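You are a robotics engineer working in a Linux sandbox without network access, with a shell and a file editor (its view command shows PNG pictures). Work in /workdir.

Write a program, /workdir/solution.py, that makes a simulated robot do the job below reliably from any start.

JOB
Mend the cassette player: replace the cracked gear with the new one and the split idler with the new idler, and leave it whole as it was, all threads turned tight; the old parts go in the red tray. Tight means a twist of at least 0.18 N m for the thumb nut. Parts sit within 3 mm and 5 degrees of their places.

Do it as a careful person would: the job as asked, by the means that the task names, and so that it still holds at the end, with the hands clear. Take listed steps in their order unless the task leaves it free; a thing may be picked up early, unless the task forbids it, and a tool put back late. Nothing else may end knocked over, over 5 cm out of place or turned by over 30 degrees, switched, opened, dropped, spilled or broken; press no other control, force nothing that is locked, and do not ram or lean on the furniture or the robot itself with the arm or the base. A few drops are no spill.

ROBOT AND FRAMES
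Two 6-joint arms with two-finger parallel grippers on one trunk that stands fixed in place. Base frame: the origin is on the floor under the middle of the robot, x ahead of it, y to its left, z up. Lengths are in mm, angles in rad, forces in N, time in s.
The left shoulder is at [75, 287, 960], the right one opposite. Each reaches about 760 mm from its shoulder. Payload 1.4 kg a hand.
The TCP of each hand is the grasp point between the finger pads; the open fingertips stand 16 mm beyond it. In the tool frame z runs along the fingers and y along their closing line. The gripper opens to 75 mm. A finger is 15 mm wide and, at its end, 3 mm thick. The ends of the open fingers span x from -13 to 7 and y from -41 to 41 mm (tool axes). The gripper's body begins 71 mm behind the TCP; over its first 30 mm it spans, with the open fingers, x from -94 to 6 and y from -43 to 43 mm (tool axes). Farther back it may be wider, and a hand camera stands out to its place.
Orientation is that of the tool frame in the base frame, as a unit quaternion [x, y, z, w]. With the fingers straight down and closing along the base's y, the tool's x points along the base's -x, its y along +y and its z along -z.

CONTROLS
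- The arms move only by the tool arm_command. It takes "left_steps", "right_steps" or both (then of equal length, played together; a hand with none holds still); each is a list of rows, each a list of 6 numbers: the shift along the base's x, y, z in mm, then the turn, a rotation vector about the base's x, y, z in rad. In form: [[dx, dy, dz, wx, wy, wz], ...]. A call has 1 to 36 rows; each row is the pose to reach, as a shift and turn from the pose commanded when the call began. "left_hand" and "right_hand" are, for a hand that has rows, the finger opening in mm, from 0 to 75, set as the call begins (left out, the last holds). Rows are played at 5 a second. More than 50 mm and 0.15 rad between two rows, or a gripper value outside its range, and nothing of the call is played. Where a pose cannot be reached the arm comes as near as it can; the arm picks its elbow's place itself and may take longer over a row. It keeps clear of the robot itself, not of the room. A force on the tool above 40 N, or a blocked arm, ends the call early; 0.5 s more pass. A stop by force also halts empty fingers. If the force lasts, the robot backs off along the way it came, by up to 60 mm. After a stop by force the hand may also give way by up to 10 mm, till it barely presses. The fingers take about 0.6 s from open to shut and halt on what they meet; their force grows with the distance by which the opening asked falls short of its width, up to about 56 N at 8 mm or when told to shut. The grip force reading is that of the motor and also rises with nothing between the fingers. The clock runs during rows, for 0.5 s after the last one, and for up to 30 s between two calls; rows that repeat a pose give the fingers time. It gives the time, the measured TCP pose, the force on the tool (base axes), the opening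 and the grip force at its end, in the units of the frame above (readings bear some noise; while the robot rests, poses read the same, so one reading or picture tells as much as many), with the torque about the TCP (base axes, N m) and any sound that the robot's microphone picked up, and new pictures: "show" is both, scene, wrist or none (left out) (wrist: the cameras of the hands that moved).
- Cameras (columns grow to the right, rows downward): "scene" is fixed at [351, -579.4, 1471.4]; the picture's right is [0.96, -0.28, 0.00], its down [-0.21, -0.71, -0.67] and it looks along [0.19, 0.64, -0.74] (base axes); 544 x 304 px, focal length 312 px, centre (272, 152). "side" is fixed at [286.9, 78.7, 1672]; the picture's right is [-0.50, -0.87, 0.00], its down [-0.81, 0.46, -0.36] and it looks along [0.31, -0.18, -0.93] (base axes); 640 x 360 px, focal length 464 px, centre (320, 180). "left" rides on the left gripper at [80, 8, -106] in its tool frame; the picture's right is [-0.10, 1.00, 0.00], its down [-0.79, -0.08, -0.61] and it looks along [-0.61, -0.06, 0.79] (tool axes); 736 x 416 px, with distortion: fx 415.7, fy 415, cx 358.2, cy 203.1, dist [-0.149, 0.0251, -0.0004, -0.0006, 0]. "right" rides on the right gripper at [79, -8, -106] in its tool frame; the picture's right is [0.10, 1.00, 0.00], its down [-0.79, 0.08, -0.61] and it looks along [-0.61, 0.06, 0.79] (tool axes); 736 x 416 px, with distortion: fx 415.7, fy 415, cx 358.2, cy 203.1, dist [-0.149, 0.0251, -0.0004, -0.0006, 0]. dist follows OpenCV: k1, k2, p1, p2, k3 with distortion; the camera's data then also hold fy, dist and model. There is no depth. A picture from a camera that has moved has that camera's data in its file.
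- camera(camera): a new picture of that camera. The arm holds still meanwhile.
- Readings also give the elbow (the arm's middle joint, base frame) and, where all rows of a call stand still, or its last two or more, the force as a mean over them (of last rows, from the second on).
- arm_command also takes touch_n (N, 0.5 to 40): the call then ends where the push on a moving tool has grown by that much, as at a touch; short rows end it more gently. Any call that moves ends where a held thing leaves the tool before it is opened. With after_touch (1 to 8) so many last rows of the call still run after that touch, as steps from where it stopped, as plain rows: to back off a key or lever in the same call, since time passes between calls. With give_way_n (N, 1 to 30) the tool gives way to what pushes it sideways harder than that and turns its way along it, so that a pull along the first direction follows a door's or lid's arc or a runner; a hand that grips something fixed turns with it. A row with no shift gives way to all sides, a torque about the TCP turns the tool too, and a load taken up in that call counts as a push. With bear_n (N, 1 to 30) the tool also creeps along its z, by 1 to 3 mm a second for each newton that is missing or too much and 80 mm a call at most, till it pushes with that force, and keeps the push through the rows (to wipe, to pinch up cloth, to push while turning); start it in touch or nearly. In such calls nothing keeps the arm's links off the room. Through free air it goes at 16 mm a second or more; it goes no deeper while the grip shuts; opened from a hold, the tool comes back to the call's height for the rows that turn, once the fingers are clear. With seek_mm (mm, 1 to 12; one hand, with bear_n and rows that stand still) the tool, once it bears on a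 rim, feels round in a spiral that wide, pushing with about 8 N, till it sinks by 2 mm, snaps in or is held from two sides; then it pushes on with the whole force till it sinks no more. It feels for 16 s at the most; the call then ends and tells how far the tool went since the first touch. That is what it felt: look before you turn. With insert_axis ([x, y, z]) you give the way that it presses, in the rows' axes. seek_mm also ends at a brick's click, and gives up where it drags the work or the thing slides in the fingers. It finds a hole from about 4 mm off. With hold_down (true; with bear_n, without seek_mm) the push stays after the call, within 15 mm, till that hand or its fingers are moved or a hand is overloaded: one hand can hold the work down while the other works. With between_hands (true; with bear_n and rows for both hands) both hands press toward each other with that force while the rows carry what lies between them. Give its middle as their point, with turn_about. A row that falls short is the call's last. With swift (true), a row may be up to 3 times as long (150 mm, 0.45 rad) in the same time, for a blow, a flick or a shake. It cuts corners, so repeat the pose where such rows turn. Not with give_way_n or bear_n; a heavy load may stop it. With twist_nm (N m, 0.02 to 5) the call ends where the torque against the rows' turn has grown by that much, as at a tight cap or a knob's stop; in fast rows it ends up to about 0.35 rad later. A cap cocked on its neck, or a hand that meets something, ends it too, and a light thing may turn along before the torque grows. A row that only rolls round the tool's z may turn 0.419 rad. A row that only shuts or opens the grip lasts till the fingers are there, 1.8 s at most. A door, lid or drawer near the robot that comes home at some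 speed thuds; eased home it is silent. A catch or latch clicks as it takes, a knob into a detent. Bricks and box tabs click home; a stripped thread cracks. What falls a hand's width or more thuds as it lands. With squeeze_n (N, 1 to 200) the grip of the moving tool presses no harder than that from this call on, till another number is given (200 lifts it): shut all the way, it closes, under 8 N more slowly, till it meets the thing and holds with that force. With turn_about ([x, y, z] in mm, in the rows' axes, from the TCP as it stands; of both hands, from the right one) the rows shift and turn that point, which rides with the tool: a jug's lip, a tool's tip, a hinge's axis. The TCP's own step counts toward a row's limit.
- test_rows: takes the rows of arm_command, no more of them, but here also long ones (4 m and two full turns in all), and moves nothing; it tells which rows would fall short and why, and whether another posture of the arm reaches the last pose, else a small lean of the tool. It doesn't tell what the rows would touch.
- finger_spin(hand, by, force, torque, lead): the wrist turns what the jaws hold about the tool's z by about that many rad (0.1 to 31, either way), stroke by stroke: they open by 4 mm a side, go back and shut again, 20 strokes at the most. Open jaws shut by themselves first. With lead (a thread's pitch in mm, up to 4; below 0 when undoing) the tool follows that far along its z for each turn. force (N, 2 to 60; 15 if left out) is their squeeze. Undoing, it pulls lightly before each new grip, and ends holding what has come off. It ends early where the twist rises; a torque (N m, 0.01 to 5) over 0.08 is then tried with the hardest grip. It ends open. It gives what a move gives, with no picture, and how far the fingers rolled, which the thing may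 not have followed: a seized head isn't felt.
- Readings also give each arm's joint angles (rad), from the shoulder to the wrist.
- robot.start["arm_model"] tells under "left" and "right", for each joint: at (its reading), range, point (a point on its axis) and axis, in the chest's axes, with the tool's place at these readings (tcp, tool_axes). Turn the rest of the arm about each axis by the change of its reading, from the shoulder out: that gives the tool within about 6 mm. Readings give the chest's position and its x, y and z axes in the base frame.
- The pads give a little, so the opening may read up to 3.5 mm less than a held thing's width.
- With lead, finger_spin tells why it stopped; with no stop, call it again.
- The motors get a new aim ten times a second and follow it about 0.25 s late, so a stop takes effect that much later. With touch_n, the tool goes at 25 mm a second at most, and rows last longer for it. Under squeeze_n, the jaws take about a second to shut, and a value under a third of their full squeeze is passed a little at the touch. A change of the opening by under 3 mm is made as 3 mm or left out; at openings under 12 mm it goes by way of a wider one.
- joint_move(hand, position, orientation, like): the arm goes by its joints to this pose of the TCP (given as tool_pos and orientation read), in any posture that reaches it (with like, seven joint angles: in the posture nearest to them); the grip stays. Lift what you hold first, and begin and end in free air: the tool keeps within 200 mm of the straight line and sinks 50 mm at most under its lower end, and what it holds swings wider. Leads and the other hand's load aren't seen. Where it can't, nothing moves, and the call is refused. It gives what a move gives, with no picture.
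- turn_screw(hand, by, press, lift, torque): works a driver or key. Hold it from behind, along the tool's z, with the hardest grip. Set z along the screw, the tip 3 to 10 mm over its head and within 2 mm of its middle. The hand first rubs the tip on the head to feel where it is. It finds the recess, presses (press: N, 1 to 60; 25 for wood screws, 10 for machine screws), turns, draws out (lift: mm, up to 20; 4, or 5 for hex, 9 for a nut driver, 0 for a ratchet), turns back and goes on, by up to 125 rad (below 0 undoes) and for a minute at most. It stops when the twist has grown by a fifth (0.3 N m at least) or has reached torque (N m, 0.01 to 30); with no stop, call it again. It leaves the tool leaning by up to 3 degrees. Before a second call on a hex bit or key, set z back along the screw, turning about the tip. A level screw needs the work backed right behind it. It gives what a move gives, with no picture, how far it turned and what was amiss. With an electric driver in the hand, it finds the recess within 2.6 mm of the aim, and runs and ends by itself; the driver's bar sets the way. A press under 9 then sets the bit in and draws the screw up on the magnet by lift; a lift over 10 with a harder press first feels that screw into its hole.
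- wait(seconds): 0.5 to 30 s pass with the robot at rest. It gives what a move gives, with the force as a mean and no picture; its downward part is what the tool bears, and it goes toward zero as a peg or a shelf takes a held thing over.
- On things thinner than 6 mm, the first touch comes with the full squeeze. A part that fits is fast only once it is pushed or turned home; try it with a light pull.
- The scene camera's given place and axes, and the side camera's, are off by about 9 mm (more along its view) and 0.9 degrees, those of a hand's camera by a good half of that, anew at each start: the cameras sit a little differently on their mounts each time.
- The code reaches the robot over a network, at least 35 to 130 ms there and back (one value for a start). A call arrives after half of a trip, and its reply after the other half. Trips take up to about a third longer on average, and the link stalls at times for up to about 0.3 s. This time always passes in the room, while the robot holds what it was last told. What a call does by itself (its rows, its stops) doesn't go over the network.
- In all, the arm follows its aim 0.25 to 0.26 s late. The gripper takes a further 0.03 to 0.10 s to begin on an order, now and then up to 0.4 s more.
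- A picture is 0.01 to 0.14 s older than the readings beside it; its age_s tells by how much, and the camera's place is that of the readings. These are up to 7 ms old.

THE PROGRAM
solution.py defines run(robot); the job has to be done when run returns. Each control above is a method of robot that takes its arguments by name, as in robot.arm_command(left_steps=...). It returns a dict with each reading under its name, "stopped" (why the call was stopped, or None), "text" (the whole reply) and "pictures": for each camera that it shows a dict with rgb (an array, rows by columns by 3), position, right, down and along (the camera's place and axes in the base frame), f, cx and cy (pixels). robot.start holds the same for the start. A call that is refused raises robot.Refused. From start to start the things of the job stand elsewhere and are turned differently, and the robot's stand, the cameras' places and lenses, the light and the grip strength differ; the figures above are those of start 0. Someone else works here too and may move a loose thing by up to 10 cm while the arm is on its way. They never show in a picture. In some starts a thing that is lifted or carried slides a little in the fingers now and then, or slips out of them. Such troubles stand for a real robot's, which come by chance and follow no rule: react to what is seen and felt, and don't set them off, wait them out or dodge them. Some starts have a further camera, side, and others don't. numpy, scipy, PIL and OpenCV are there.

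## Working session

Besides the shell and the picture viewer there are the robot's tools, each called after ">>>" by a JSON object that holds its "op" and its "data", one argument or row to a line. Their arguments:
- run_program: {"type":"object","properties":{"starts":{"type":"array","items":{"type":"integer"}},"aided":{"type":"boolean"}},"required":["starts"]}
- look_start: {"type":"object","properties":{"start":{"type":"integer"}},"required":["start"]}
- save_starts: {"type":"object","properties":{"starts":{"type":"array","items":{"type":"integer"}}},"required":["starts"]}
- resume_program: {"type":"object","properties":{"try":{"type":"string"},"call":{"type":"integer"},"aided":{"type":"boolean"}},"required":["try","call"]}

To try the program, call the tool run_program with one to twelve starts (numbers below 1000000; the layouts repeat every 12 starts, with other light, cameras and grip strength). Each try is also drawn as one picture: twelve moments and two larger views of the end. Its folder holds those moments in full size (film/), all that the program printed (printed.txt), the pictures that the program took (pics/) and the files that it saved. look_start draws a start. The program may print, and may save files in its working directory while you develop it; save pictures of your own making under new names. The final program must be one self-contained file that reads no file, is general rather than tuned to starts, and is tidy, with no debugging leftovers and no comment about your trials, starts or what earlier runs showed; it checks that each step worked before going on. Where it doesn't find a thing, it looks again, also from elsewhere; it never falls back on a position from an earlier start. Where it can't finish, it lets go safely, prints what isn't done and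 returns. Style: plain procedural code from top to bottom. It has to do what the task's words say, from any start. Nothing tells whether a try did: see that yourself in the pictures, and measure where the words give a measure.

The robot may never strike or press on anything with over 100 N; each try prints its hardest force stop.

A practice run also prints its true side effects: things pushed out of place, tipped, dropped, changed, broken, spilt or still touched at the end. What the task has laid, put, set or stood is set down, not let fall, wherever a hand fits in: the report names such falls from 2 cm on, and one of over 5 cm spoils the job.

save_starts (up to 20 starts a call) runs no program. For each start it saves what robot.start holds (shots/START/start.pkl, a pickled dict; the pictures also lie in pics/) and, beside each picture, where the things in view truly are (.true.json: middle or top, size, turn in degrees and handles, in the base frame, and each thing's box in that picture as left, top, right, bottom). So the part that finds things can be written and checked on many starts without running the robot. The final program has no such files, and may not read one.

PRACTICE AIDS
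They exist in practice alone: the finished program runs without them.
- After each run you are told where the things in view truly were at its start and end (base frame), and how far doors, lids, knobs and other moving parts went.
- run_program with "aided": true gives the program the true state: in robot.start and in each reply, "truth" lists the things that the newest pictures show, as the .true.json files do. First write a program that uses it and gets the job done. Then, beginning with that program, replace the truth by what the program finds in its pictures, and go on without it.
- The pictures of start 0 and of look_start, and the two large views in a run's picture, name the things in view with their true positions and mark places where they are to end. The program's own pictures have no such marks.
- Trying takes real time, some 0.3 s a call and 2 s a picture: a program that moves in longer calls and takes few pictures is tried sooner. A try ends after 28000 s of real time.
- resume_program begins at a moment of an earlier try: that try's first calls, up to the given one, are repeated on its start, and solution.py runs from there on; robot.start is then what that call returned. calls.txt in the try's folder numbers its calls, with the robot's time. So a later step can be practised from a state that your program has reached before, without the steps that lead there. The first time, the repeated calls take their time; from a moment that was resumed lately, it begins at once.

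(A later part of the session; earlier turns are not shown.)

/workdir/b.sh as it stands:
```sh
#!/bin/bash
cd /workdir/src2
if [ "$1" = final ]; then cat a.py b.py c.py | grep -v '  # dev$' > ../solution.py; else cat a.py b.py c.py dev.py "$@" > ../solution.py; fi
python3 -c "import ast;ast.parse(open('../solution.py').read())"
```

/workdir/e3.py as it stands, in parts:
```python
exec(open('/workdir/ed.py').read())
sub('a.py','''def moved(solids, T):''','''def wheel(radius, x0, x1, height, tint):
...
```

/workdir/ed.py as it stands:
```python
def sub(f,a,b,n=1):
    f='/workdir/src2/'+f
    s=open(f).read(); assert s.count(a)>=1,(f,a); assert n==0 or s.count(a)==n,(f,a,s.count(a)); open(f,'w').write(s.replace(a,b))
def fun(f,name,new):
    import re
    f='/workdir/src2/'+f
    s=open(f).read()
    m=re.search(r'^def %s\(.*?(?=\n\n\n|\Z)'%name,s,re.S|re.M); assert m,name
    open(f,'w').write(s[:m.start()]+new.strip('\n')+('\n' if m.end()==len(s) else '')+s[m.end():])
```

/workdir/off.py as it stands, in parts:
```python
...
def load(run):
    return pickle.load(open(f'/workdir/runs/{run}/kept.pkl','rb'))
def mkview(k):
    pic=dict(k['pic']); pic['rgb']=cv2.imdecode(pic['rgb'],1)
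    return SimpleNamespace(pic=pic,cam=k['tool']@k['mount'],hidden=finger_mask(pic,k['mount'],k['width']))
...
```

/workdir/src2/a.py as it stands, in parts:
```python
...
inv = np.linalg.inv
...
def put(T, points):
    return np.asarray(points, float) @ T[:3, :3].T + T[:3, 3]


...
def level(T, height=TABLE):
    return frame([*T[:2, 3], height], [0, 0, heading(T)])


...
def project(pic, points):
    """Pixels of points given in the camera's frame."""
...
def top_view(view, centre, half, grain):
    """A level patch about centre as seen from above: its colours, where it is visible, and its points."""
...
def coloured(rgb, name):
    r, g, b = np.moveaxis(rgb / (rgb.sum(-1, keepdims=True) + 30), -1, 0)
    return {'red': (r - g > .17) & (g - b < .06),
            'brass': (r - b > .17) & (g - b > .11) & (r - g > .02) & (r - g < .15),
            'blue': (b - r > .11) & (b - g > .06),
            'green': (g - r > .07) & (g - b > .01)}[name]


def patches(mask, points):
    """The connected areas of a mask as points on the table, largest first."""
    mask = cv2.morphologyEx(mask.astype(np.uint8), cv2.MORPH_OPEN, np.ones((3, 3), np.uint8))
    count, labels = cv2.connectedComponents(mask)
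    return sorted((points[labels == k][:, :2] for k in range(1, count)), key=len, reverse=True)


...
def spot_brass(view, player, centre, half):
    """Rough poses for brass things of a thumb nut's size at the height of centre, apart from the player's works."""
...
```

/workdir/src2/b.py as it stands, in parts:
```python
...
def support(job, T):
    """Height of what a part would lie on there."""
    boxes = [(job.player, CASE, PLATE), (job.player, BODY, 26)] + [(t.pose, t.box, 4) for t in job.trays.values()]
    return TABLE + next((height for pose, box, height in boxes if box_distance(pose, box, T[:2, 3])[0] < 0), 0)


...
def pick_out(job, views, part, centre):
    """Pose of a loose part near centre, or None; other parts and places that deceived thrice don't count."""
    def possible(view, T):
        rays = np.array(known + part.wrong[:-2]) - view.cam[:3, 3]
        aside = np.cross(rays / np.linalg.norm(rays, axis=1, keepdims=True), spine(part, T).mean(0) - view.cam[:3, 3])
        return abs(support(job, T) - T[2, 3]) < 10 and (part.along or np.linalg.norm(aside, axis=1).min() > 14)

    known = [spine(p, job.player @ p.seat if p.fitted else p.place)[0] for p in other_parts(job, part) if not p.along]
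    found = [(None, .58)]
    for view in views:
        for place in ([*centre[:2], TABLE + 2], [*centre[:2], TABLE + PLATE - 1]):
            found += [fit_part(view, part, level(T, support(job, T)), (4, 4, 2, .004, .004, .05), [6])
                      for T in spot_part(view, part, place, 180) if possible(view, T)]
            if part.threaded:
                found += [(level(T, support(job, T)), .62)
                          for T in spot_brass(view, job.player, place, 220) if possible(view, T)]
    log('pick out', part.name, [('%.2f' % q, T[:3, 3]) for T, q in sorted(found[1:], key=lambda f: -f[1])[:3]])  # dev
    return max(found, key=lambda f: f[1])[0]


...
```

```bash
cd /workdir; sed -n 1,330p src2/c.py
```

```text
# ---------------------------------------------------------------- taking, laying down and fitting parts

def holding(part, pitch):
    """Pose of the tool that grips the part, in the part's frame."""
    return down([-part.along, 0, part.grip + 5.4 * np.sin(pitch)], 0, pitch) @ frame([0, 0, -16])


def obstacles(arm, part):
    """Rows of x, y, top and radius of what the hand has to keep off."""
    job, player = arm.job, arm.player
    groups = [(put(player, [[*p.seat[:2, 3], p.pin]]), 6 if p.threaded else 2) for p in job.nuts + job.old + [job.reel]]
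    groups += [(put(player, [[-39, 46.8, 50]]), 14), (box_rim(player, BODY, 30), 2)]
    groups += [(box_rim(t.pose, t.box - 3 * np.sign(t.box), t.height), 4) for t in job.trays.values()]
    groups += [(spine(p, pose_of(arm, p)), p.size / 2) for p in other_parts(job, part)]
    groups += [(at_height(job.clutter, TABLE + 80), 3)]
    return np.vstack([at_height(points, radius) for points, radius in groups])


def crowding(T, opening, around):
    """Above zero where the hand at pose T, taken as a set of balls, comes within 10 mm of an obstacle."""
    finger = [[4, 1.5, 15, 2], [-4, 1.5, 15, 2], [-12, 2, 5, 2], [4, 2.5, 5, 3], [-20, 2, -4, 3], [3, 4, -4, 4],
              [-30, 3, -15, 4], [0, 6, -20, 6], [-16, 5, -20, 6], [-46, 6, -28, 6], [-2, 12, -40, 10]]
    finger += [[-64, 9, -42, 8]] + [[x, y, -60, 11] for x in range(-84, 0, 20) for y in (6, 22)]
    finger = np.add(finger, [0, opening / 2, 0, 0])
    balls = np.vstack([finger, finger * [1, -1, 1, 1], [[85, 0, -100, 25], [-70, 0, -96, 25]]])
    points = put(T, balls[:, :3])[:, None]
    beside = np.linalg.norm(points[..., :2] - around[:, :2], axis=2) - around[:, 3]
    room = np.maximum(beside, points[..., 2] - around[:, 2] + 2) - balls[:, 3:]
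    return max(0, 10 - room.min()) ** 2 / 8


def strain(arm, T):
    """How awkward it is for the arm to be at T and over it."""
    cost = 0
    for pose in (T, high(T)):
        q, miss = solve(arm, pose)
        cost += 3 * miss + 20 * max(0, .75 - q[2]) + 30 * max(0, abs(q[3]) - 1.4)
        cost += 60 * max(0, abs(q[5]) - 1.8) + .15 * q[5] ** 2
    return cost


def spins(arm, part, place, hold, around, flip=0, turns=np.arange(-1.8, 1.81, .15)):
    """Cost and angle for each way to turn the hold about the part at place, best first; two unless it is round."""
    if not part.round:
        ways = [(0, 0), (flip, np.pi)]
    else:
        ways = [(0, bearing(arm, place) - heading(place @ hold) + np.pi + turn) for turn in turns]
    poses = [spun(place, angle) @ hold for _, angle in ways]
    return sorted((extra + strain(arm, T) + crowding(T, part.size + 12, around), angle)
                  for (extra, angle), T in zip(ways, poses))


def choose_hold(arm, part, goal, pitches):
    """The hold that suits both the part's place and its goal; the bar is kept the same way round if it can be."""
    around, options = obstacles(arm, part), []
    for pitch in pitches:
        for cost, angle in spins(arm, part, pose_of(arm, part), holding(part, pitch), around)[:1 if part.round else 2]:
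            hold = frame(turn=[0, 0, angle]) @ holding(part, pitch)
            options.append((cost + spins(arm, part, goal, hold, around, 4)[0][0] + 10 * pitch, hold))
    DEV.hold(arm, part, *min(options, key=lambda option: option[0]))  # dev
    return min(options, key=lambda option: option[0])[1]


def grip(arm, part, squeeze):
    fingers(arm, 0, squeeze_n=squeeze)
    if abs(width(arm) - part.size + 1) > 3:
        log('bad grip', part.name, where(arm))  # dev
        raise Surprise('part')


def let_go(arm, part):
    relax(arm)
    arm.part = None
    fingers(arm, part.size + (17 if part.threaded else 12))


def lift_off(arm, part):
    climb = 12 + (part.pin - part.seat[2, 3] - part.up) * part.fitted
    part.place = tool_pose(arm) @ arm.held
    arm.part, part.fitted, part.up, part.wrong = part, False, 0.0, []
    glide(arm, raised(tool_pose(arm), climb), 4)
    rise(arm)


def take(arm, part, goal, pitches):
    """Pick a part up, from its pin or from where it lies, with a hold that also suits the goal."""
    use(arm)
    hold = choose_hold(arm, part, goal, pitches)
    travel(arm, high(pose_of(arm, part) @ hold), part.size + 14)
    for hover in (40, 20):
        glide(arm, raised(pose_of(arm, part) @ hold, hover), 15)
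        if part.fitted:
            see_part(look(arm), part, pose_of(arm, part), FLAT, [6])
        else:
            view = snap(arm)
            if part.threaded and hover == 40:
                see_lie(view, part)
            part.place = see_part(view, part, part.place, LYING)
    place = pose_of(arm, part)
    settle(arm, raised(place @ hold, 14), 1.3)
    on_table = place[2, 3] < TABLE + 14
    if on_table:
        felt = touch_down(arm, raised(place @ hold, -part.grip), 10)
        floor = put(tool_pose(arm), FINGER[1:3] * [1, 0, 1])[:, 2].min() + FLEX
        log('   floor', felt, '%.1f %.1f' % (floor - place[2, 3], floor - TABLE), lead(arm)[:3])  # dev
        if not felt or floor > place[2, 3] + 7:
            raise Surprise('part')
        place = raised(place, floor - place[2, 3])
        relax(arm, -3)
    if not on_table or part.grip > 3:
        settle(arm, place @ hold, 1.3)
    grip(arm, part, 25)
    view = look(arm) if part.fitted else snap(arm)
    arm.held = inv(tool_pose(arm)) @ see_part(view, part, pose_of(arm, part) if part.fitted else place, FLAT)
    log('   held', arm.held[:3, 3], where(arm))  # dev
    lift_off(arm, part)


def carry_over(arm, place, **choice):
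    """Bring the held part high over place; gives place turned the way the part will come down."""
    hold = inv(arm.held)
    place = spun(place, spins(arm, arm.part, place, hold, obstacles(arm, arm.part), 4, **choice)[0][1])
    travel(arm, high(place @ hold))
    return place


def lay(arm, place, in_tray=False):
    """Set the held part down, by feel."""
    job, part = arm.job, arm.part
    place = carry_over(arm, place)
    view = snap(arm)
    see_held(arm, view)
    if in_tray and not red_under(past_load(arm, view), part, place):
        raise Surprise('tray')
    T = place @ inv(arm.held)
    glide(arm, raised(T, 14), 15)
    settle(arm, raised(T, 10), 2.5)
    felt = touch_down(arm, T, 12)
    here = tool_pose(arm) @ arm.held
    log('lay', part.name, felt, gap(place, here)[:3], lead(arm)[:3], here[:3, 3])  # dev
    if not felt or here[2, 3] > place[2, 3] + 7:
        job.clutter = np.vstack([job.clutter, spine(part, place)[:, :2]])
        raise Surprise('tray' if in_tray else 'way')
    part.place = level(here, here[2, 3])
    let_go(arm, part)
    rise(arm)


def thread_on(arm, depth, **choice):
    """Bring the held part down over its pin until it has slid on by depth.

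    Where it catches, it is wiggled in light touch toward where the pin is seen, and then ever wider about that place.
    """
    part = arm.part
    seat = inv(arm.player) @ carry_over(arm, arm.player @ part.seat, **choice)
    mouth = raised(seat, part.pin - seat[2, 3])
    holes = [[-65, 0, 0], [65, 0, 0]] if part.along else [[0, 0, 0]]

    def aim(above, aside=(0, 0)):
        return arm.player @ frame([*aside, above]) @ mouth @ inv(arm.held)

    def offset():  # dev
        return (put(inv(arm.player) @ tool_pose(arm) @ arm.held, holes) - put(mouth, holes)).ravel()  # dev
    for above, pace in ((22, 12), (8, 6)):
        glide(arm, aim(above), pace)
        see_held(arm, look(arm))
    settle(arm, aim(4), .6, 6, put(arm.held, holes))
    log('   hover', offset(), lead(arm)[:3], 'held', arm.held[:3, 3])  # dev
    aside = (0, 0)
    if DEV.miss: aside = DEV.miss; settle(arm, aim(4, aside), .6, 6, put(arm.held, holes))  # dev
    for attempt in range(24):
        if not touch_down(arm, aim(0, aside), depth):
            log('   on', offset(), lead(arm)[:3])  # dev
            return
        see_held(arm, look(arm))
        log('   CAUGHT', attempt, offset(), aside, lead(arm)[:3])  # dev
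        if tool_pose(arm)[2, 3] > aim(-depth)[2, 3]:
            aside = .55 * np.sqrt(max(0, attempt - 2)) * np.array([np.cos(2.4 * attempt), np.sin(2.4 * attempt)])
            wiggle(arm, aim(0, aside))
    raise Trouble(f'the {part.name} would not go on')


def wiggle(arm, T):
    """Ease the push and move sideways toward T in small circles, which shake off the friction."""
    move = gap(tool_pose(arm), T)
    move[2] = -2.5 - lead(arm)[2]
    angles = np.linspace(0, 4 * np.pi, 12)
    circles = np.c_[np.cos(angles), np.sin(angles), np.zeros((12, 4))] * np.linspace(3.5, 0, 12)[:, None]
    play(arm, move + circles)


def fit_on(arm):
    """Slide the held part home on its pin and look that it sits."""
    part = arm.part
    thread_on(arm, 6)
    touch_down(arm, raised(tool_pose(arm), -(inv(arm.player @ part.seat) @ tool_pose(arm) @ arm.held)[2, 3]), 6)
    log('   seated', (inv(arm.player @ part.seat) @ tool_pose(arm) @ arm.held)[:3, 3], lead(arm)[:3])  # dev
    part.fitted = True
    let_go(arm, part)
    part.place = arm.player @ part.seat
    glide(arm, raised(tool_pose(arm), 28), 6)
    if not sits(arm, part):
        raise Surprise('part')
    rise(arm)


# ---------------------------------------------------------------- thumb nuts

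def on_nut(arm, nut, turn):
    """Tool pose that grips a nut on its stud, turned so against the arm's direction."""
    T = arm.player @ raised(nut.seat, nut.up)
    return frame(T[:3, 3], [0, 0, bearing(arm, T) + turn]) @ holding(nut, 0)


def stroke(arm, nut):
    """Least and greatest turn of the hand on a nut; both to one side if the arm would be stretched in between."""
    least = next((turn for turn in (0, .6, .9, 1.2) if solve(arm, raised(on_nut(arm, nut, turn), 25))[1] < 1), 1.4)
    log('stroke', least)  # dev
    return (least, 2.05) if least else (-1.5, 1.5)


def swing(arm, nut, to, lift=0.0, **options):
    """Turn the hand about the nut's axis, to that angle against the arm's direction."""
    T, tool = pose_of(arm, nut), tool_pose(arm)
    by = to - ((heading(tool) - bearing(arm, T)) % (2 * np.pi) - np.pi)
    shares = np.linspace(0, 1, int(abs(by) / .125) + 2)
    return sweep(arm, [frame(T[:3, 3] + [0, 0, lift * s], [0, 0, by * s]) @ frame(-T[:3, 3]) @ tool for s in shares],
                 **options)


def reach_nut(arm, nut, turn):
    use(arm)
    travel(arm, high(on_nut(arm, nut, turn)), nut.size + 17)
    glide(arm, raised(on_nut(arm, nut, turn), 30), 15)
    look(arm)
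    settle(arm, raised(on_nut(arm, nut, turn), 13), 2)


def grip_nut(arm, nut, turn):
    """Grip a nut on its stud; with all force if it is nearly down, which is what this gives."""
    nut.place = pose_of(arm, nut)
    if not sits(arm, nut):
        raise Surprise('part')
    settle(arm, on_nut(arm, nut, turn), 1.3)
    low = nut.up < LOW
    grip(arm, nut, FULL if low else 28)
    return low


def unscrew(arm, nut):
    """Undo a nut with a light pull until it comes along, and lift it off."""
    least, most = stroke(arm, nut)
    reach_nut(arm, nut, most)
    for _ in np.arange(0, 75, most - least):
        swing(arm, nut, least)
        grip_nut(arm, nut, least)
        start = tool_pose(arm)
        arm.held = inv(start) @ pose_of(arm, nut)
        swing(arm, nut, most, 8)
        log('   undo rise %.1f' % (tool_pose(arm)[2, 3] - start[2, 3]), where(arm), DEV.nut(arm, nut))  # dev
        if nut.up > THREAD / 2 and tool_pose(arm)[2, 3] - start[2, 3] > 2.5:
            play(arm, straight([0, 0, 6, 0, 0, 0], 2))
            if tool_pose(arm)[2, 3] - start[2, 3] > 6:
                lift_off(arm, nut)
                return
        let_go(arm, nut)
    raise Trouble(f'the {nut.name} would not come off')


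def start_thread(arm):
    """Set the held nut on its stud and give it a first turn under a light push."""
    nut = arm.part
    least, most = stroke(arm, nut)
    thread_on(arm, 2.5, turns=[most])
    touch_down(arm, tool_pose(arm), 6)
    log('   nut on', (inv(arm.player @ nut.seat) @ tool_pose(arm) @ arm.held)[:3, 3], lead(arm)[:3])  # dev
    nut.fitted, nut.up = True, THREAD
    swing(arm, nut, least)
    let_go(arm, nut)
    rise(arm)


def do_up(arm, nut):
    """Run a nut down until it has twice withstood the tightening twist; False if it doesn't go down."""
    least, most = stroke(arm, nut)
    reach_nut(arm, nut, most)
    stops = 0
    for turned in np.arange(0, 84, most - least):
        low = grip_nut(arm, nut, most)
        reply = swing(arm, nut, least, -4 if nut.up > THREAD - 1 else -.5, twist_nm=TIGHT if low else .16)
        log('   do up', turned, 'up %.1f' % nut.up, bool(reply['stopped']), where(arm), DEV.nut(arm, nut))  # dev
        stops = stops + 1 if low and reply['stopped'] else 0
        let_go(arm, nut)
        if stops == 2 or nut.up > THREAD + 2 - .1 * turned:
            break
        swing(arm, nut, most)
    rise(arm)
    return stops == 2


def tipping(centre, yaw, pitch):
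    """Tool pose with the fingertips on the table, on both sides of a nut."""
    return down([centre[0] + 4 * np.cos(yaw), centre[1] + 4 * np.sin(yaw), TABLE + 15], yaw, pitch)


def tipping_place(job, nut):
    """The arm, the spot on the table and the direction that leave the hand most room to tip a nut over."""
    spots, options = table_grid(30), []
    for arm in holders(job, nut) or job.arms:
        around = obstacles(arm, nut)
        near = np.linalg.norm(spots - shoulder(arm), axis=1) < 470
        for spot in spots[near & (room_at(job, nut, spots) > 15)]:
            for yaw in np.arange(12) * np.pi / 6:
                poses = [tipping(spot, yaw, pitch) for pitch in TIPPING]
                cost = sum(crowding(T, 55, around) for T in poses) + .02 * np.linalg.norm(spot - nut.place[:2, 3])
                if cost < 60:
                    options.append((cost + sum(strain(arm, T) for T in poses), arm, spot, yaw))
    if not options:
        raise Trouble(f'there is no room to turn the {nut.name} over')
    log('tipping', len(options), [(o[0], o[1].side, o[2], o[3]) for o in [min(options, key=lambda option: option[0])]])  # dev
    return min(options, key=lambda option: option[0])[1:]


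def tilt_to(arm, T):
    sweep(arm, [blend(tool_pose(arm), T, share) for share in np.linspace(0, 1, 15)])


def turn_over(job, nut):
```

```bash
cd /workdir; sed -n 331,600p src2/c.py; cat src2/dev.py src2/x_drop.py; cat t6.py dr.sh sumr.sh
```

```text
    """Right a loose nut by quarter turns: from neck up onto its edge, and from its edge onto its neck."""
    arm, spot, yaw = tipping_place(job, nut)
    place = frame([*spot, TABLE], [0, 0, yaw])
    fetch(arm, nut, place)
    lay(arm, place)
    back, forth = TIPPING
    travel(arm, high(tipping(spot, yaw, back)), 42)
    for hover in (45, 25):
        glide(arm, raised(tipping(nut.place[:2, 3], yaw, back), hover), 15)
        nut.place = see_part(snap(arm), nut, nut.place, LYING)
    centre = nut.place[:2, 3]
    for height in (5, 12.6) if nut.lie == 'neck up' else [12.6]:
        T = tipping(centre, yaw, back)
        settle(arm, raised(T, 12), 1.3)
        touch_down(arm, T, 10)
        relax(arm, -3)
        grip(arm, nut, 25)
        log('   tip grip', gap(T, tool_pose(arm)) * DEG, DEV.see(arm, nut))  # dev
        held = put(inv(tool_pose(arm)), [*centre, tool_pose(arm)[2, 3] - 15 + height])
        glide(arm, raised(T, 25), 8)
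        T = tipping(centre, yaw, forth)
        tilt_to(arm, raised(T, 25))
        settle(arm, raised(T, 12), 2.5)
        touch_down(arm, T, 10)
        log('   tip down', gap(T, tool_pose(arm)) * DEG, DEV.see(arm, nut))  # dev
        let_go(arm, nut)
        log('   tip open', gap(T, tool_pose(arm)) * DEG, DEV.see(arm, nut))  # dev
        centre = put(tool_pose(arm), held)[:2]
        glide(arm, raised(tool_pose(arm), 12), 6)
        tilt_to(arm, raised(tipping(centre, yaw, back), 12))
    rise(arm)
    shape_nut(nut, 'upright').place = frame([*centre, TABLE])


# ---------------------------------------------------------------- the steps of the job

def shift_player(job, target):
    """Take the closed player by its bridge bar and move it to target, just off the table."""
    def hold(yaw, pitch):
        return down([-33, 0, 50], yaw, pitch) @ frame([0, 0, -16])

    def cost(arm, yaw, pitch):
        poses = [blend(job.player, target, share) @ hold(yaw, pitch) for share in (0, .5, 1)]
        return sum(reach_cost(arm, raised(T, up)) for T in poses for up in (0, 60)) + 6 * abs(pitch)

    if apart(job.player, target) < 15:
        return
    ways = [(arm, yaw, pitch) for arm in job.arms for yaw in (0, np.pi) for pitch in np.arange(-.1, .55, .1)]
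    arm, yaw, pitch = min(ways, key=lambda way: cost(*way))
    log('shift', arm.side, yaw, pitch, cost(arm, yaw, pitch), gap(job.player, target) * DEG)  # dev
    use(arm)
    travel(arm, high(arm.player @ hold(yaw, pitch)), 40)
    for hover, pace, lower in ((38, 15, 28), (8, 8, 0)):
        glide(arm, raised(arm.player @ hold(yaw, pitch), hover), pace)
        look(arm)
        settle(arm, raised(arm.player @ hold(yaw, pitch), lower), 1.5)
    grip(arm, job.bar, 45)
    held, floor = inv(tool_pose(arm)) @ arm.player, tool_pose(arm)[2, 3]
    for step in range(14):
        for _ in range(10):
            if tool_pose(arm)[2, 3] < floor + 4 and lead(arm)[2] < 45:
                play(arm, [[0, 0, 5, 0, 0, 0]])
        view = snap(arm)
        arm.player = tool_pose(arm) @ held
        see_player(arm, view)
        job.player, held = level(arm.player), inv(tool_pose(arm)) @ arm.player
        log('  drag', gap(arm.player, target) * DEG, 'lead', lead(arm) * DEG, 'up %.1f q2 %.2f' % (tool_pose(arm)[2, 3] - floor, joints(arm)[2]), DEV.player())  # dev
        if apart(job.player, target) < 7 + step:
            break
        move = gap(job.player, target)
        share = 1 / max(1, np.linalg.norm(move[:2]) / (45 - .8 * min(35, np.linalg.norm(lead(arm)[:2]))),
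                        abs(move[5]) / .25)
        sweep(arm, [blend(job.player, target, s) @ inv(job.player) @ tool_pose(arm) for s in np.linspace(0, share, 9)])
    relax(arm)
    log('  down %.1f' % (tool_pose(arm)[2, 3] - floor), lead(arm) * DEG, DEV.player())  # dev
    fingers(arm, 40)
    rise(arm)
    look(arm)
    place_player(job, arm.player)


def arm_for(job, part, other):
    """The arm that holds the part, or else the one that best reaches both its seat and that other pose."""
    seat = job.player @ part.seat
    able = holders(job, part) or [arm for arm in job.arms if distance(arm, seat) < (480 if part.threaded else 520)]
    return min(able or [nearest_arm(job, seat)], key=lambda arm: max(distance(arm, seat), distance(arm, other)))


def fetch(arm, part, goal, upright=False):
    """Get the part into this hand; if it is too far off, the other hand first lays it within reach."""
    job, pitches = arm.job, np.arange(0, .65, .1)
    if arm.part is part:
        return
    helper = nearest_arm(job, pose_of(arm, part))
    if distance(arm, pose_of(arm, part)) > (490 if upright else 545) and (helper is not arm or upright):
        spot = free_spot(job, part, [helper, arm])
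        take(helper, part, spot, pitches)
        lay(helper, spot)
    take(arm, part, goal, [0] if upright else pitches)


def prepare(job, _):
    """Calibrate both arms and find everything."""
    job.player = None
    views = survey(job.right) + survey(job.left)
    job.start = job.player
    map_table(job, views)
    tray = job.trays['blue'].pose
    for part in job.new:
        part.place = pick_out(job, views[-4:], part, tray[:3, 3])
        if part.place is None:
            part.place = search(job, part, tray)


def park(job, part):
    """Take a part off the player and lay it on the table."""
    if all(nut.fitted and nut.up < LOW for nut in job.nuts):
        shift_player(job, work_place(job))
    arm = arm_for(job, part, job.player @ part.seat if part.fitted else part.place)
    spot = free_spot(job, part, [arm])
    if part.threaded and part.fitted:
        unscrew(arm, part)
    elif part.fitted or arm.part or support(job, part.place) > TABLE + 4:
        fetch(arm, part, spot)
    if arm.part:
        lay(arm, spot)


def scrap(job, part):
    """Lay an old part in the red tray."""
    tray = job.trays['red']
    arm, = holders(job, part) or [nearest_arm(job, tray.pose)]
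    spot = free_spot(job, part, [arm], tray)
    fetch(arm, part, spot)
    lay(arm, spot, in_tray=True)


def mount(job, part):
    """Put a part in its place in the player, and tighten it if it is a nut."""
    if part.lie != 'upright':
        turn_over(job, part)
    seat = job.player @ part.seat
    arm = arm_for(job, part, seat if part.fitted else part.place)
    if not part.fitted:
        fetch(arm, part, seat, upright=part.threaded)
        if part.threaded:
            start_thread(arm)
        else:
            fit_on(arm)
    if part.threaded and not do_up(arm, part):
        unscrew(arm, part)
        raise Surprise('way')


def check_scrap(job, part):
    """Look that an old part lies in the red tray, and lay it there again if it doesn't."""
    view = look_at(nearest_arm(job, part.place), part.place[:3, 3], 0, -.1, 240)
    part.place = see_part(view, part, part.place, LYING)
    rgb, seen, _ = top_view(view, part.place[:3, 3], (part.size / 2 + 15,) * 2, 2.0)
    tray = job.trays['red']
    log('check', part.name, coloured(rgb, 'red')[seen].sum() / seen.sum(), box_distance(tray.pose, tray.box, part.place[:2, 3]))  # dev
    if coloured(rgb, 'red')[seen].sum() < .3 * seen.sum() or box_distance(tray.pose, tray.box, part.place[:2, 3]) > 0:
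        job.trays['red'] = find_tray(job, 'red')
        scrap(job, part)
        raise Surprise('way')


def put_back(job, _):
    """Move the player back to about where it stood, if that place is still free."""
    away = apart(job.player, job.start)
    target = blend(job.start, job.player, 22 / max(away, 22))
    if away > 40 and elbow_room(job, box_rim(target, BODY)).min() > -5:
        shift_player(job, target)


def free_hand(arm):
    """Stop pushing, let go of anything but a loose part, and go straight up."""
    if arm.part and (arm.part.fitted or width(arm) < arm.part.size - 6):
        arm.part.place, arm.part = tool_pose(arm) @ arm.held, None
    relax(arm)
    if arm.shut and not arm.part and width(arm) > 3:
        fingers(arm, min(75, width(arm) + 14))
    rise(arm)


def recover(job, part, what):
    """After a surprise, free the hand and find again what was not as expected."""
    arm = job.busy
    log('SURPRISE', what, where(arm) if arm.player is not None else '', DEV.truth(part))  # dev
    free_hand(arm)
    if job.start is None or what == 'lie':
        return
    if what == 'tray':
        job.trays['red'] = find_tray(job, 'red', arm)
    elif what == 'player' or part is None:
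        place_player(job, find_player(arm)[0])
    elif not arm.part:
        last, seat = pose_of(arm, part), job.player @ part.seat
        taken = any(p.fitted and np.allclose(p.seat, part.seat) for p in other_parts(job, part))
        if not taken and np.linalg.norm(last[:2, 3] - seat[:2, 3]) < 30:
            part.place = last
            look_at(nearest_arm(job, seat), seat[:3, 3], 0, 0, 190)
            if sits(job.busy, part):
                return
        part.fitted = False
        part.place = search(job, part, last)


def persist(job, step, part):
    """Do a step, and after each surprise recover and do it again."""
    what = None
    for _ in range(10):
        try:
            if what:
                recover(job, part, what)
            return step(job, part)
        except Surprise as surprise:
            what = surprise.args[0]
    raise Trouble(f'the {what} was again and again not as expected')


def withdraw(job):
    """Set down whatever is still held and take both hands away."""
    for _ in range(3):
        try:
            arm = job.busy
            free_hand(arm)
            if arm.part:
                lay(arm, free_spot(job, arm.part, [arm]))
            for arm in job.arms:
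                home(arm)
            return
        except Surprise:
            continue


def new_job(robot):
    job = SimpleNamespace(robot=robot, reply=robot.start, player=None, start=None, trays={})
    DEV.job = job  # dev
    job.left, job.right = job.arms = [new_arm(job, side) for side in ('left', 'right')]
    job.busy = job.right
    describe_player(job)
    return job


def run(robot):
    job = new_job(robot)
    steps = [('find the things', prepare, None)]
    steps += [(f'take off the {part.name}', park, part) for part in job.nuts + [job.bar, job.reel]]
    for old, new in zip(job.old, job.new):
        steps += [(f'put the {old.name} in the red tray', scrap, old), (f'fit the {new.name}', mount, new)]
    steps += [(f'put back the {part.name}', mount, part) for part in [job.reel, job.bar]]
    steps += [(f'screw the {nut.name} on tight', mount, nut) for nut in job.nuts]
    steps += [(f'check the {part.name} in the red tray', check_scrap, part) for part in job.old]
    steps += [('move the player back', put_back, None)]
    for index, (_, step, part) in enumerate(steps):
        try:
            persist(job, step, part)
        except Trouble as trouble:
            print(f'Stopped: {trouble}. Not done:', '; '.join(text for text, _, _ in steps[index:]) + '.')
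            break
    withdraw(job)


import pickle, traceback
np.set_printoptions(precision=1, suppress=True, linewidth=190)
DEG = np.array([1, 1, 1, 57.3, 57.3, 57.3])
DEV = SimpleNamespace(job=None, n=0, kept=[], fits=[], dbg=None, room={}, calls=0, step=0, skip=0, quiet=False, miss=None)
def log(*a):
    if DEV.job is None or DEV.quiet:
        return print(*a)
    with open('log.txt', 'a') as f:
        print('%4.0f #%d' % (DEV.job.reply['t'], DEV.n), *a, file=f)
def _draw(label, dbg=None):
    dbg = dbg or DEV.dbg
    if dbg is None or DEV.job is None or DEV.quiet: return
    pic, uv, w = dbg
    DEV.n += 1
    im = (255 * (pic['rgb'][:, :, ::-1] / 255.) ** .7).astype(np.uint8)
    for p, x in zip(uv, w):
        cv2.circle(im, tuple((p + .5).astype(int).tolist()), 1, (0, 255, 0) if x > .4 else (0, 0, 255), -1)
    cv2.putText(im, '%s t=%.0f' % (label, DEV.job.reply['t']), (200, 400), 0, .6, (0, 255, 255), 1)
    cv2.imwrite('d%03d.jpg' % DEV.n, im)
def _best(name):
    fits, DEV.fits = DEV.fits, []
    if not fits: return log('   see', name, 'nothing')
    q, dbg, g = max(fits, key=lambda f: f[0])
    _draw('%s %.2f' % (name, q), dbg)
    log('   see', name, ' '.join('%.2f' % f[0] for f in fits[:12]), g * DEG[:len(g)])
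def _keep(arm, pic):
    job = arm.job
    DEV.kept.append(dict(side=arm.side, n=DEV.n, pic={k: (cv2.imencode('.png', v)[1] if k == 'rgb' else v) for k, v in pic.items()}, tool=tool_pose(arm), mount=arm.mount, width=width(arm), player=arm.player, t=job.reply['t'], truth=job.reply.get('truth'), held=arm.held, part=arm.part and arm.part.name, parts=[(p.name, p.fitted, p.up, p.place) for p in job.parts]))
def _said():
    DEV.calls += 1
    r = DEV.job.reply
    s = ' | '.join(l for l in r['text'].split('\n') if l and not l.startswith(('left_', 'right_', 'chest', 't:', 'left joints', 'right joints')) and 'picture' not in l)
    if s or r['stopped']: log('SAID', s)
def _spot(part, arms, cost, T):
    log('spot', part.name, T[:2, 3], 'yaw %.1f room %.0f cost %.0f' % (heading(T), DEV.room[cost], cost), [int(distance(a, T)) for a in arms])
def _hold(arm, part, cost, hold):
    T = pose_of(arm, part) @ hold
    log('take', part.name, arm.side, 'pitch %.1f cost %.1f d %.0f turn %.1f' % (np.arccos(-hold[2, 2]), cost, distance(arm, T), (heading(T) - bearing(arm, T)) % (2 * np.pi) - np.pi))
def _nut(arm, nut):
    c = [t for t in DEV.job.reply.get('truth') or [] if t['name'] == 'thumb nut']
    if not c: return ''
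    t = min(c, key=lambda t: np.linalg.norm(np.array(t['centre']) - tool_pose(arm)[:3, 3]))
    return 'TRUE %s %s' % (t['centre'][2], t['yaw'])
def _truth(part):
    return [(t['name'], t['centre'], t['yaw'], t['tilt']) for t in DEV.job.reply.get('truth') or [] if part and t['name'].split()[-1] == part.name.split()[-1]]
def _player():
    return [(t['centre'], t['yaw'], t['tilt']) for t in DEV.job.reply.get('truth') or [] if t['name'] == 'cassette player']
DEV.player = _player
def _see(arm, part):
    snap(arm)
    DEV.draw('dev', (DEV.job.reply['pictures'][arm.side], [], []))
    c = [t for t in DEV.job.reply.get('truth') or [] if t['name'].split()[-1] == part.name.split()[-1]]
    t = min(c, key=lambda t: np.linalg.norm(np.array(t['centre']) - tool_pose(arm)[:3, 3]), default=None)
    return t and (t['centre'], t['tilt'])
DEV.see = _see
def _flush():
    log('     steps', *DEV.steps)
    DEV.steps = []
DEV.steps, DEV.flush = [], _flush
DEV.draw, DEV.best, DEV.keep, DEV.said, DEV.spot, DEV.hold, DEV.nut, DEV.truth = _draw, _best, _keep, _said, _spot, _hold, _nut, _truth
def where(arm):
    T = inv(arm.player) @ tool_pose(arm)
    r = arm.job.reply
    return 'tip %s ax %s yaw %.0f q2 %.2f q5 %.2f w %.1f F %s Mz %s lead %s' % (put(T, [0, 0, 16]), np.degrees(T[:2, 2]), np.degrees(np.arctan2(-T[1, 0], -T[0, 0])), joints(arm)[2], joints(arm)[5], width(arm), r[arm.side + '_contact_force'], r[arm.side + '_ft_torque'][2], lead(arm) * DEG)

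_persist, _new_job, _run = persist, new_job, run
def persist(job, step, part):
    k = DEV.step
    DEV.step += 1
    if k < DEV.skip: return
    log('=== step', k, step.__name__, part and part.name, 'call', DEV.calls)
    robot, job.robot = job.robot, None
    pickle.dump((job, k, DEV.calls, DEV.n), open('ck%d.pkl' % k, 'wb'))
    job.robot = robot
    try:
        return _persist(job, step, part)
    except Trouble as t:
        log('TROUBLE', t)
        raise
def new_job(robot):
    if robot.start['t'] < 1:
        return _new_job(robot)
    job, DEV.skip, DEV.calls, DEV.n = pickle.load(open(open('/workdir/resume.txt').read().strip(), 'rb'))
    job.robot, job.reply, DEV.job = robot, robot.start, job
    fresh = SimpleNamespace()
    describe_player(fresh)
    job.deck = fresh.deck
    for p, q in zip(job.parts, fresh.parts):
        p.__dict__.update({k: v for k, v in q.__dict__.items() if k not in ('up', 'fitted', 'place', 'wrong')})
    for arm in job.arms:
        if arm.span[2, 0] < .5: arm.span[2, 0], arm.span[3] = .55, .97 * arm.span[3]
    return job
def run(robot):
    import time
    t0 = time.process_time()
    try:
        _run(robot)
    finally:
        log('END cpu %.0f calls %d pics %d' % (time.process_time() - t0, DEV.calls, len(DEV.kept)))
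        pickle.dump(DEV.kept, open('kept.pkl', 'wb'))

def _run(robot):
    job = new_job(robot)
    DEV.skip = 0
    name, seed, count, over = open('/workdir/drop.txt').read().split()
    rng = np.random.default_rng(int(seed))
    part = next(p for p in job.parts if p.name.replace(' ', '_') == name)
    def get(job, part):
        if part.lie != 'upright':
            turn_over(job, part)
        arm = arm_for(job, part, pose_of(arm_for(job, part, job.player), part))
        fetch(arm, part, job.player @ part.seat)
    def truth():
        r = job.reply = robot.arm_command(right_steps=[[0] * 6] * 8, show='scene')
        return [(t['centre'], t['tilt']) for t in r['truth'] if t['name'].split()[-1] == part.name.split()[-1] and t['centre'][2] < 800 or t['name'] == part.name]
    persist(job, get, part)
    for k in range(int(count)):
        arm, = holders(job, part)
        if over == 'player':
            xy = put(job.player, [rng.uniform(-80, 110), rng.uniform(-60, 20), 0])[:2]
        else:
            xy = free_spot(job, part, [arm])[:2, 3] + rng.uniform(-10, 10, 2)
        a = rng.uniform(0, 2 * np.pi)
        v = np.array([np.cos(a), np.sin(a), 0, 0, 0, 0]) * rng.uniform(0, 30)
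        T = high(frame([*(xy - 3 * v[:2]), TABLE], [0, 0, heading(tool_pose(arm) @ arm.held)]) @ inv(arm.held))
        travel(arm, T)
        arm.part = None
        play(arm, straight(v * 5, 5), part.size + 10)
        part.place = tool_pose(arm) @ arm.held
        log('DROP', k, xy, 'v %.0f' % (5 * np.linalg.norm(v)), truth())
        recover(job, part, 'part')
        persist(job, get, part)
    withdraw(job)
exec(open('off.py').read())
K=load('033_start19')
job=pickle.load(open('runs/030_start19/ck2.pkl','rb'))[0]
ims=[]
for i,k in enumerate(K):
    if k['tool'][2,3]<850 or k['part']: continue
    v=mkview(k); nut=[t for t in k['truth'] if t['name']=='thumb nut' and t['centre'][2]<760]
    c=k['tool'][:3,3]
    out=[]
    for h in (742,771):
        out+=[(T[:3,3]) for T in spot_brass(v,job.player,[c[0],c[1],h],250) if abs(support(job,T)-h)<10]
    print(i,nut and nut[0]['centre'],out)
d=$(ls -d /workdir/runs/* | tail -1); grep -E "DROP|pick out|SURPRISE|TROUBLE|tipping|bad grip|stops so" $d/log.txt | sed 's/np.float64//g;s/array//g;s/  */ /g;s/SURPRISE \([a-z]*\).*/SURPRISE \1/;s/tipping.*/tipping/' | cut -c1-130 | head -${1:-70}; tail -3 $d/printed.txt | cut -c1-200
#!/bin/bash
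for d in $(ls -d /workdir/runs/$1_start* | sort -t t -k3 -n); do echo "--- $(basename $d) $(head -c 70 $d/printed.txt | head -1)"; awk '/=== step/{st=$5} /CAUGHT/{c[st]++} /SURPRISE/{s=s" ["$1" "$2" s"st" "$4"]"} /left the tool/{s=s" [LEFT s"st"]"} /REFUSED/{s=s" [REF]"} /BIG LEAD/{s=s" [LEAD]"} / floor /{if($5>2.5||$5<-2.5)s=s" [floor s"st" "$5"]"} / stroke /{if($4>0)s=s" [stroke "$4"]"} END{for(k in c)s=s" caught s"k":"c[k]; print s}' $d/log.txt | cut -c1-400; done
```

```bash
cd /workdir; cat off.py; cat > t7.py <<'E'
exec(open('off.py').read())
K=load('033_start19')
job=pickle.load(open('runs/030_start19/ck2.pkl','rb'))[0]
ims=[]
for i in (3,4,5,6,7,23,24,27,29,30,34):
    k=K[i]
    v=mkview(k); nut=[t for t in k['truth'] if t['name']=='thumb nut' and t['centre'][2]<760]
    if not nut: print(i,'no nut'); continue
    c=np.array(nut[0]['centre'])
    uv=project(v.pic,put(inv(v.cam),c))
    rgb,seen,points=top_view(v,np.array([c[0],c[1],751]),(40,40),1.5)
    ps=patches(coloured(rgb,'brass')&seen,points)
    print(i,c,nut[0]['tilt'],uv,[len(p) for p in ps],[np.ptp(p,axis=0) for p in ps],seen.mean(),k['tool'][:3,3])
    im=v.pic['rgb'][:,:,::-1].copy()
    cv2.circle(im,tuple(uv.astype(int).tolist()),30,(0,0,255),1)
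    cv2.putText(im,str(i),(10,30),0,1,(0,255,255),2)
    ims.append(cv2.resize(im,(490,277)))
while len(ims)%3: ims.append(0*ims[0])
cv2.imwrite('v.png',np.vstack([np.hstack(ims[i:i+3]) for i in range(0,len(ims),3)]))
E
python3 t7.py
```

```text
import pickle,cv2,numpy as np,sys,subprocess
src=''.join(open('/workdir/src2/'+f).read() for f in ('a.py','b.py','c.py','dev.py'))
exec(compile(src,'sol','exec'))
DEV.quiet=True
def log(*a): pass
def load(run):
    return pickle.load(open(f'/workdir/runs/{run}/kept.pkl','rb'))
def mkview(k):
    pic=dict(k['pic']); pic['rgb']=cv2.imdecode(pic['rgb'],1)
    return SimpleNamespace(pic=pic,cam=k['tool']@k['mount'],hidden=finger_mask(pic,k['mount'],k['width']))
def mkjob(k):
    job=SimpleNamespace(); describe_player(job)
    for p,(n,f,u,pl) in zip(job.parts,k['parts']):
        p.fitted,p.up,p.place=f,u,pl
    arm=SimpleNamespace(job=job,player=k['player'],mount=k['mount'],held=k['held'],part=next((p for p in job.parts if p.name==k['part']),None))
    return job,arm
def overlay(view,items,box=None,s=3):
    im=(255*(view.pic['rgb'][:,:,::-1]/255.)**.7).astype(np.uint8)
    x0,y0,x1,y1=box or (0,0,im.shape[1],im.shape[0])
    im=cv2.resize(im[y0:y1,x0:x1],None,fx=s,fy=s,interpolation=cv2.INTER_CUBIC)
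    for pts,col in items:
        for p in project(view.pic,put(inv(view.cam),pts)):
            cv2.circle(im,(int((p[0]-x0+.5)*s),int((p[1]-y0+.5)*s)),1,col,-1)
    return im
def ring(T,x,y,r,z,n=36):
    a=np.linspace(0,2*np.pi,n,endpoint=False)
    return put(T,np.c_[x+r*np.cos(a),y+r*np.sin(a),np.full(n,z)])
3 [ 321. -206.  747.] 0 [ 243.6 -245.6] [] [] 0.0 [402.1 -76.6 865.8]
4 [ 321. -206.  747.] 0 [ 243.6 -245.6] [] [] 0.0 [402.1 -76.6 865.8]
5 [ 321. -206.  747.] 0 [285.2 -44.3] [] [] 0.1286008230452675 [ 348.4 -123.2  935.3]
6 [ 321. -206.  747.] 0 [462.7 -24.2] [] [] 0.30246913580246915 [ 395.4 -146.2  944.5]
7 [ 321. -206.  747.] 0 [186.9  77.4] [93] [array([21., 12.])] 1.0 [342.2 -73.  939.3]
23 [ 341. -266.  753.] 90 [218.7   9.4] [108] [array([18., 15.])] 0.5929355281207133 [ 315.5 -163.2  944.3]
24 [ 341. -266.  753.] 90 [371.7 -57.2] [] [] 0.05075445816186557 [ 354.4 -187.5  938.6]
27 [ 341. -266.  753.] 90 [251.9 -70.1] [] [] 0.0 [ 258.4 -189.1  941.2]
29 [ 341. -266.  753.] 90 [ 254.1 -120.7] [] [] 0.0 [ 402.4 -162.   936.2]
30 [ 341. -266.  753.] 90 [521.2 -77.1] [] [] 0.0 [ 446.2 -194.3  938.1]
34 [ 341. -266.  753.] 90 [353.  383.5] [] [] 0.0 [368.  125.6 941.4]
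```

View /workdir/v.png

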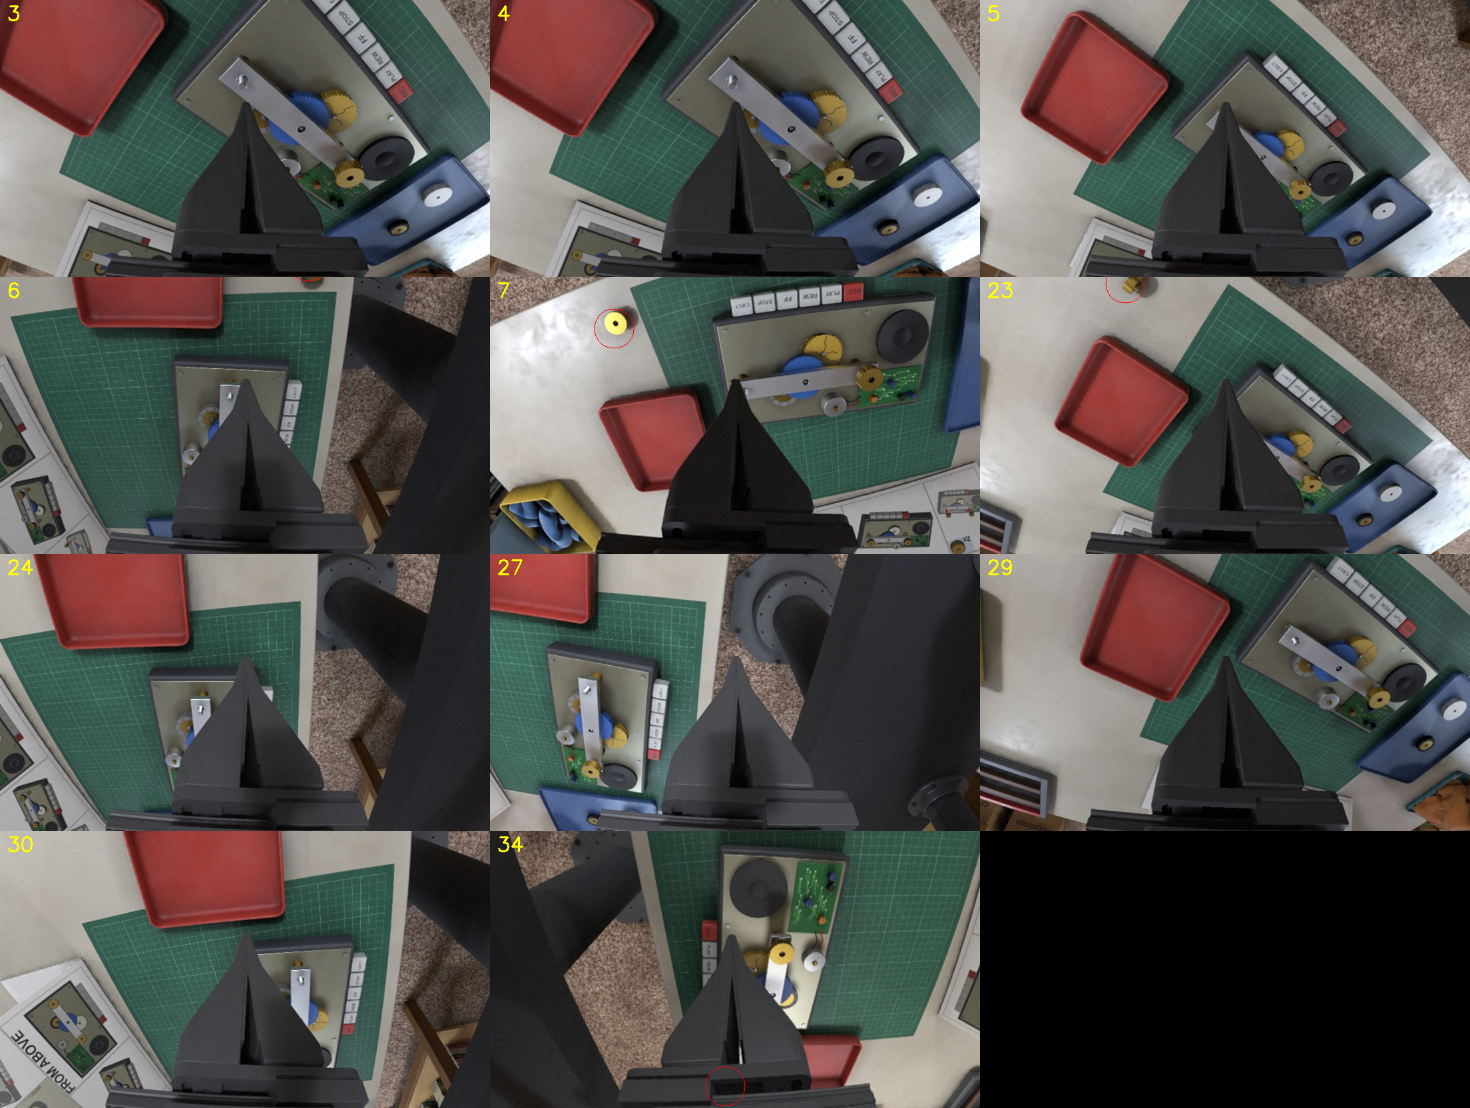

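```bash
cd /workdir; cat > tmp1.py <<'E'
exec(open('/workdir/ed.py').read())
sub('a.py',"(r - g > .02) & (r - g < .15)","(r - g > -.01) & (r - g < .15)",1)
sub('b.py',"""                found += [(level(T, support(job, T)), .62)
                          for T in spot_brass(view, job.player, place, 220) if possible(view, T)]""",
"""                found += [(level(T, support(job, T)), .62) for T in spot_brass(view, job.player, place, 220)
                          if possible(view, T) and np.linalg.norm(job.clutter - T[:2, 3], axis=1).min() > 15]""",1)
E
python3 tmp1.py; python3 t6.py | sed 's/array//g' | cut -c1-170 | head -45; ./b.sh x_drop.py; echo "outer_thumb_nut 1 8 table" > drop.txt; cat resume.txt
```

```text
3 [321.0, -206.0, 747.0] []
4 [321.0, -206.0, 747.0] []
5 [321.0, -206.0, 747.0] []
6 [321.0, -206.0, 747.0] []
7 [321.0, -206.0, 747.0] [([ 315.2, -195. ,  742. ])]
11 [352.0, -117.0, 747.0] [([ 342.7, -109.1,  742. ])]
15 [372.0, -129.0, 747.0] [([ 362.1, -119.9,  742. ])]
19 [379.0, -183.0, 747.0] [([ 370.6, -174.1,  742. ])]
23 [341.0, -266.0, 753.0] []
24 [341.0, -266.0, 753.0] []
25 [341.0, -266.0, 753.0] [([ 336. , -261.3,  742. ])]
26 [341.0, -266.0, 753.0] [([ 335.1, -259.6,  742. ])]
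27 [341.0, -266.0, 753.0] []
28 [341.0, -266.0, 753.0] [([ 335.1, -261.4,  742. ])]
29 [341.0, -266.0, 753.0] []
30 [341.0, -266.0, 753.0] []
31 [341.0, -266.0, 753.0] [([ 337.6, -261.3,  742. ])]
32 [341.0, -266.0, 753.0] [([469.4, 300.9, 742. ])]
33 [341.0, -266.0, 753.0] [([470.6, 302.1, 742. ])]
34 [341.0, -266.0, 753.0] []
35 [341.0, -266.0, 753.0] [([ 403. , -566.7,  742. ]), ([ 336.2, -255.2,  742. ])]
36 [341.0, -266.0, 753.0] [([ 336.4, -257. ,  742. ])]
37 [341.0, -266.0, 753.0] [([ 336.4, -258.5,  742. ])]
/workdir/runs/030_start19/ck2.pkl
```

>>> {"op": "resume_program", "data": {
  "try": "030_start19",
  "call": 196,
  "aided": true
}}

```text
start 19: the program ran to its end; ended at 969 s after 493 calls; force stops 0; side effects: none; picture: runs/034_start19/film.png
truly, at the start (base frame, mm): cassette player middle [487.0, 50.0, 776.0], turned -96.0 degrees; gear middle [410.0, 265.0, 748.0], turned -90.0 degrees; idler middle [491.0, 288.0, 748.0], turned -19.0 degrees; reel wheel middle [492.0, 14.0, 782.0], turned -96.0 degrees; bridge bar middle [492.0, 14.0, 797.0], turned -96.0 degrees; thumb nut middle [499.0, 79.0, 808.0], turned -96.0 degrees; thumb nut middle [485.0, -50.0, 808.0], turned -96.0 degrees; cracked gear middle [473.0, 41.0, 777.0], turned -96.0 degrees; split idler middle [510.0, -8.0, 777.0], turned -96.0 degrees; deck scrap top [496.0, -219.0, 744.0], turned -95.0 degrees; red tray middle [496.0, -219.0, 752.0], turned -95.0 degrees; blue tray middle [475.0, 285.0, 746.0], turned -90.0 degrees
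truly, at the end (base frame, mm): cassette player middle [417.0, 17.0, 776.0], turned -96.0 degrees; gear middle [410.0, 265.0, 748.0], turned -90.0 degrees; idler middle [491.0, 288.0, 748.0], turned -19.0 degrees; reel wheel middle [422.0, -19.0, 782.0], turned -96.0 degrees; bridge bar middle [422.0, -19.0, 797.0], turned -96.0 degrees; thumb nut middle [429.0, 46.0, 808.0], turned -96.0 degrees; thumb nut middle [374.0, -150.0, 747.0], turned 108.0 degrees; cracked gear middle [403.0, 7.0, 777.0], turned -96.0 degrees; split idler middle [441.0, -41.0, 777.0], turned -96.0 degrees; deck scrap top [497.0, -217.0, 744.0], turned -95.0 degrees; blue tray middle [475.0, 285.0, 746.0], turned -90.0 degrees; red tray middle [497.0, -217.0, 752.0], turned -95.0 degrees; orange t-shirt middle [591.0, 533.0, 781.0], its own corners (two of the hem, then the upper outer ends) [[590.0, 523.0, 783.0], [597.0, 526.0, 745.0], [610.0, 593.0, 745.0], [648.0, 491.0, 745.0]], the middle of its top edge [652.0, 538.0, 746.0], 17% lying open; yellow tub middle [610.0, -492.0, 762.0], turned -90.0 degrees; teal tray middle [600.0, 540.0, 746.0], turned -90.0 degrees
```

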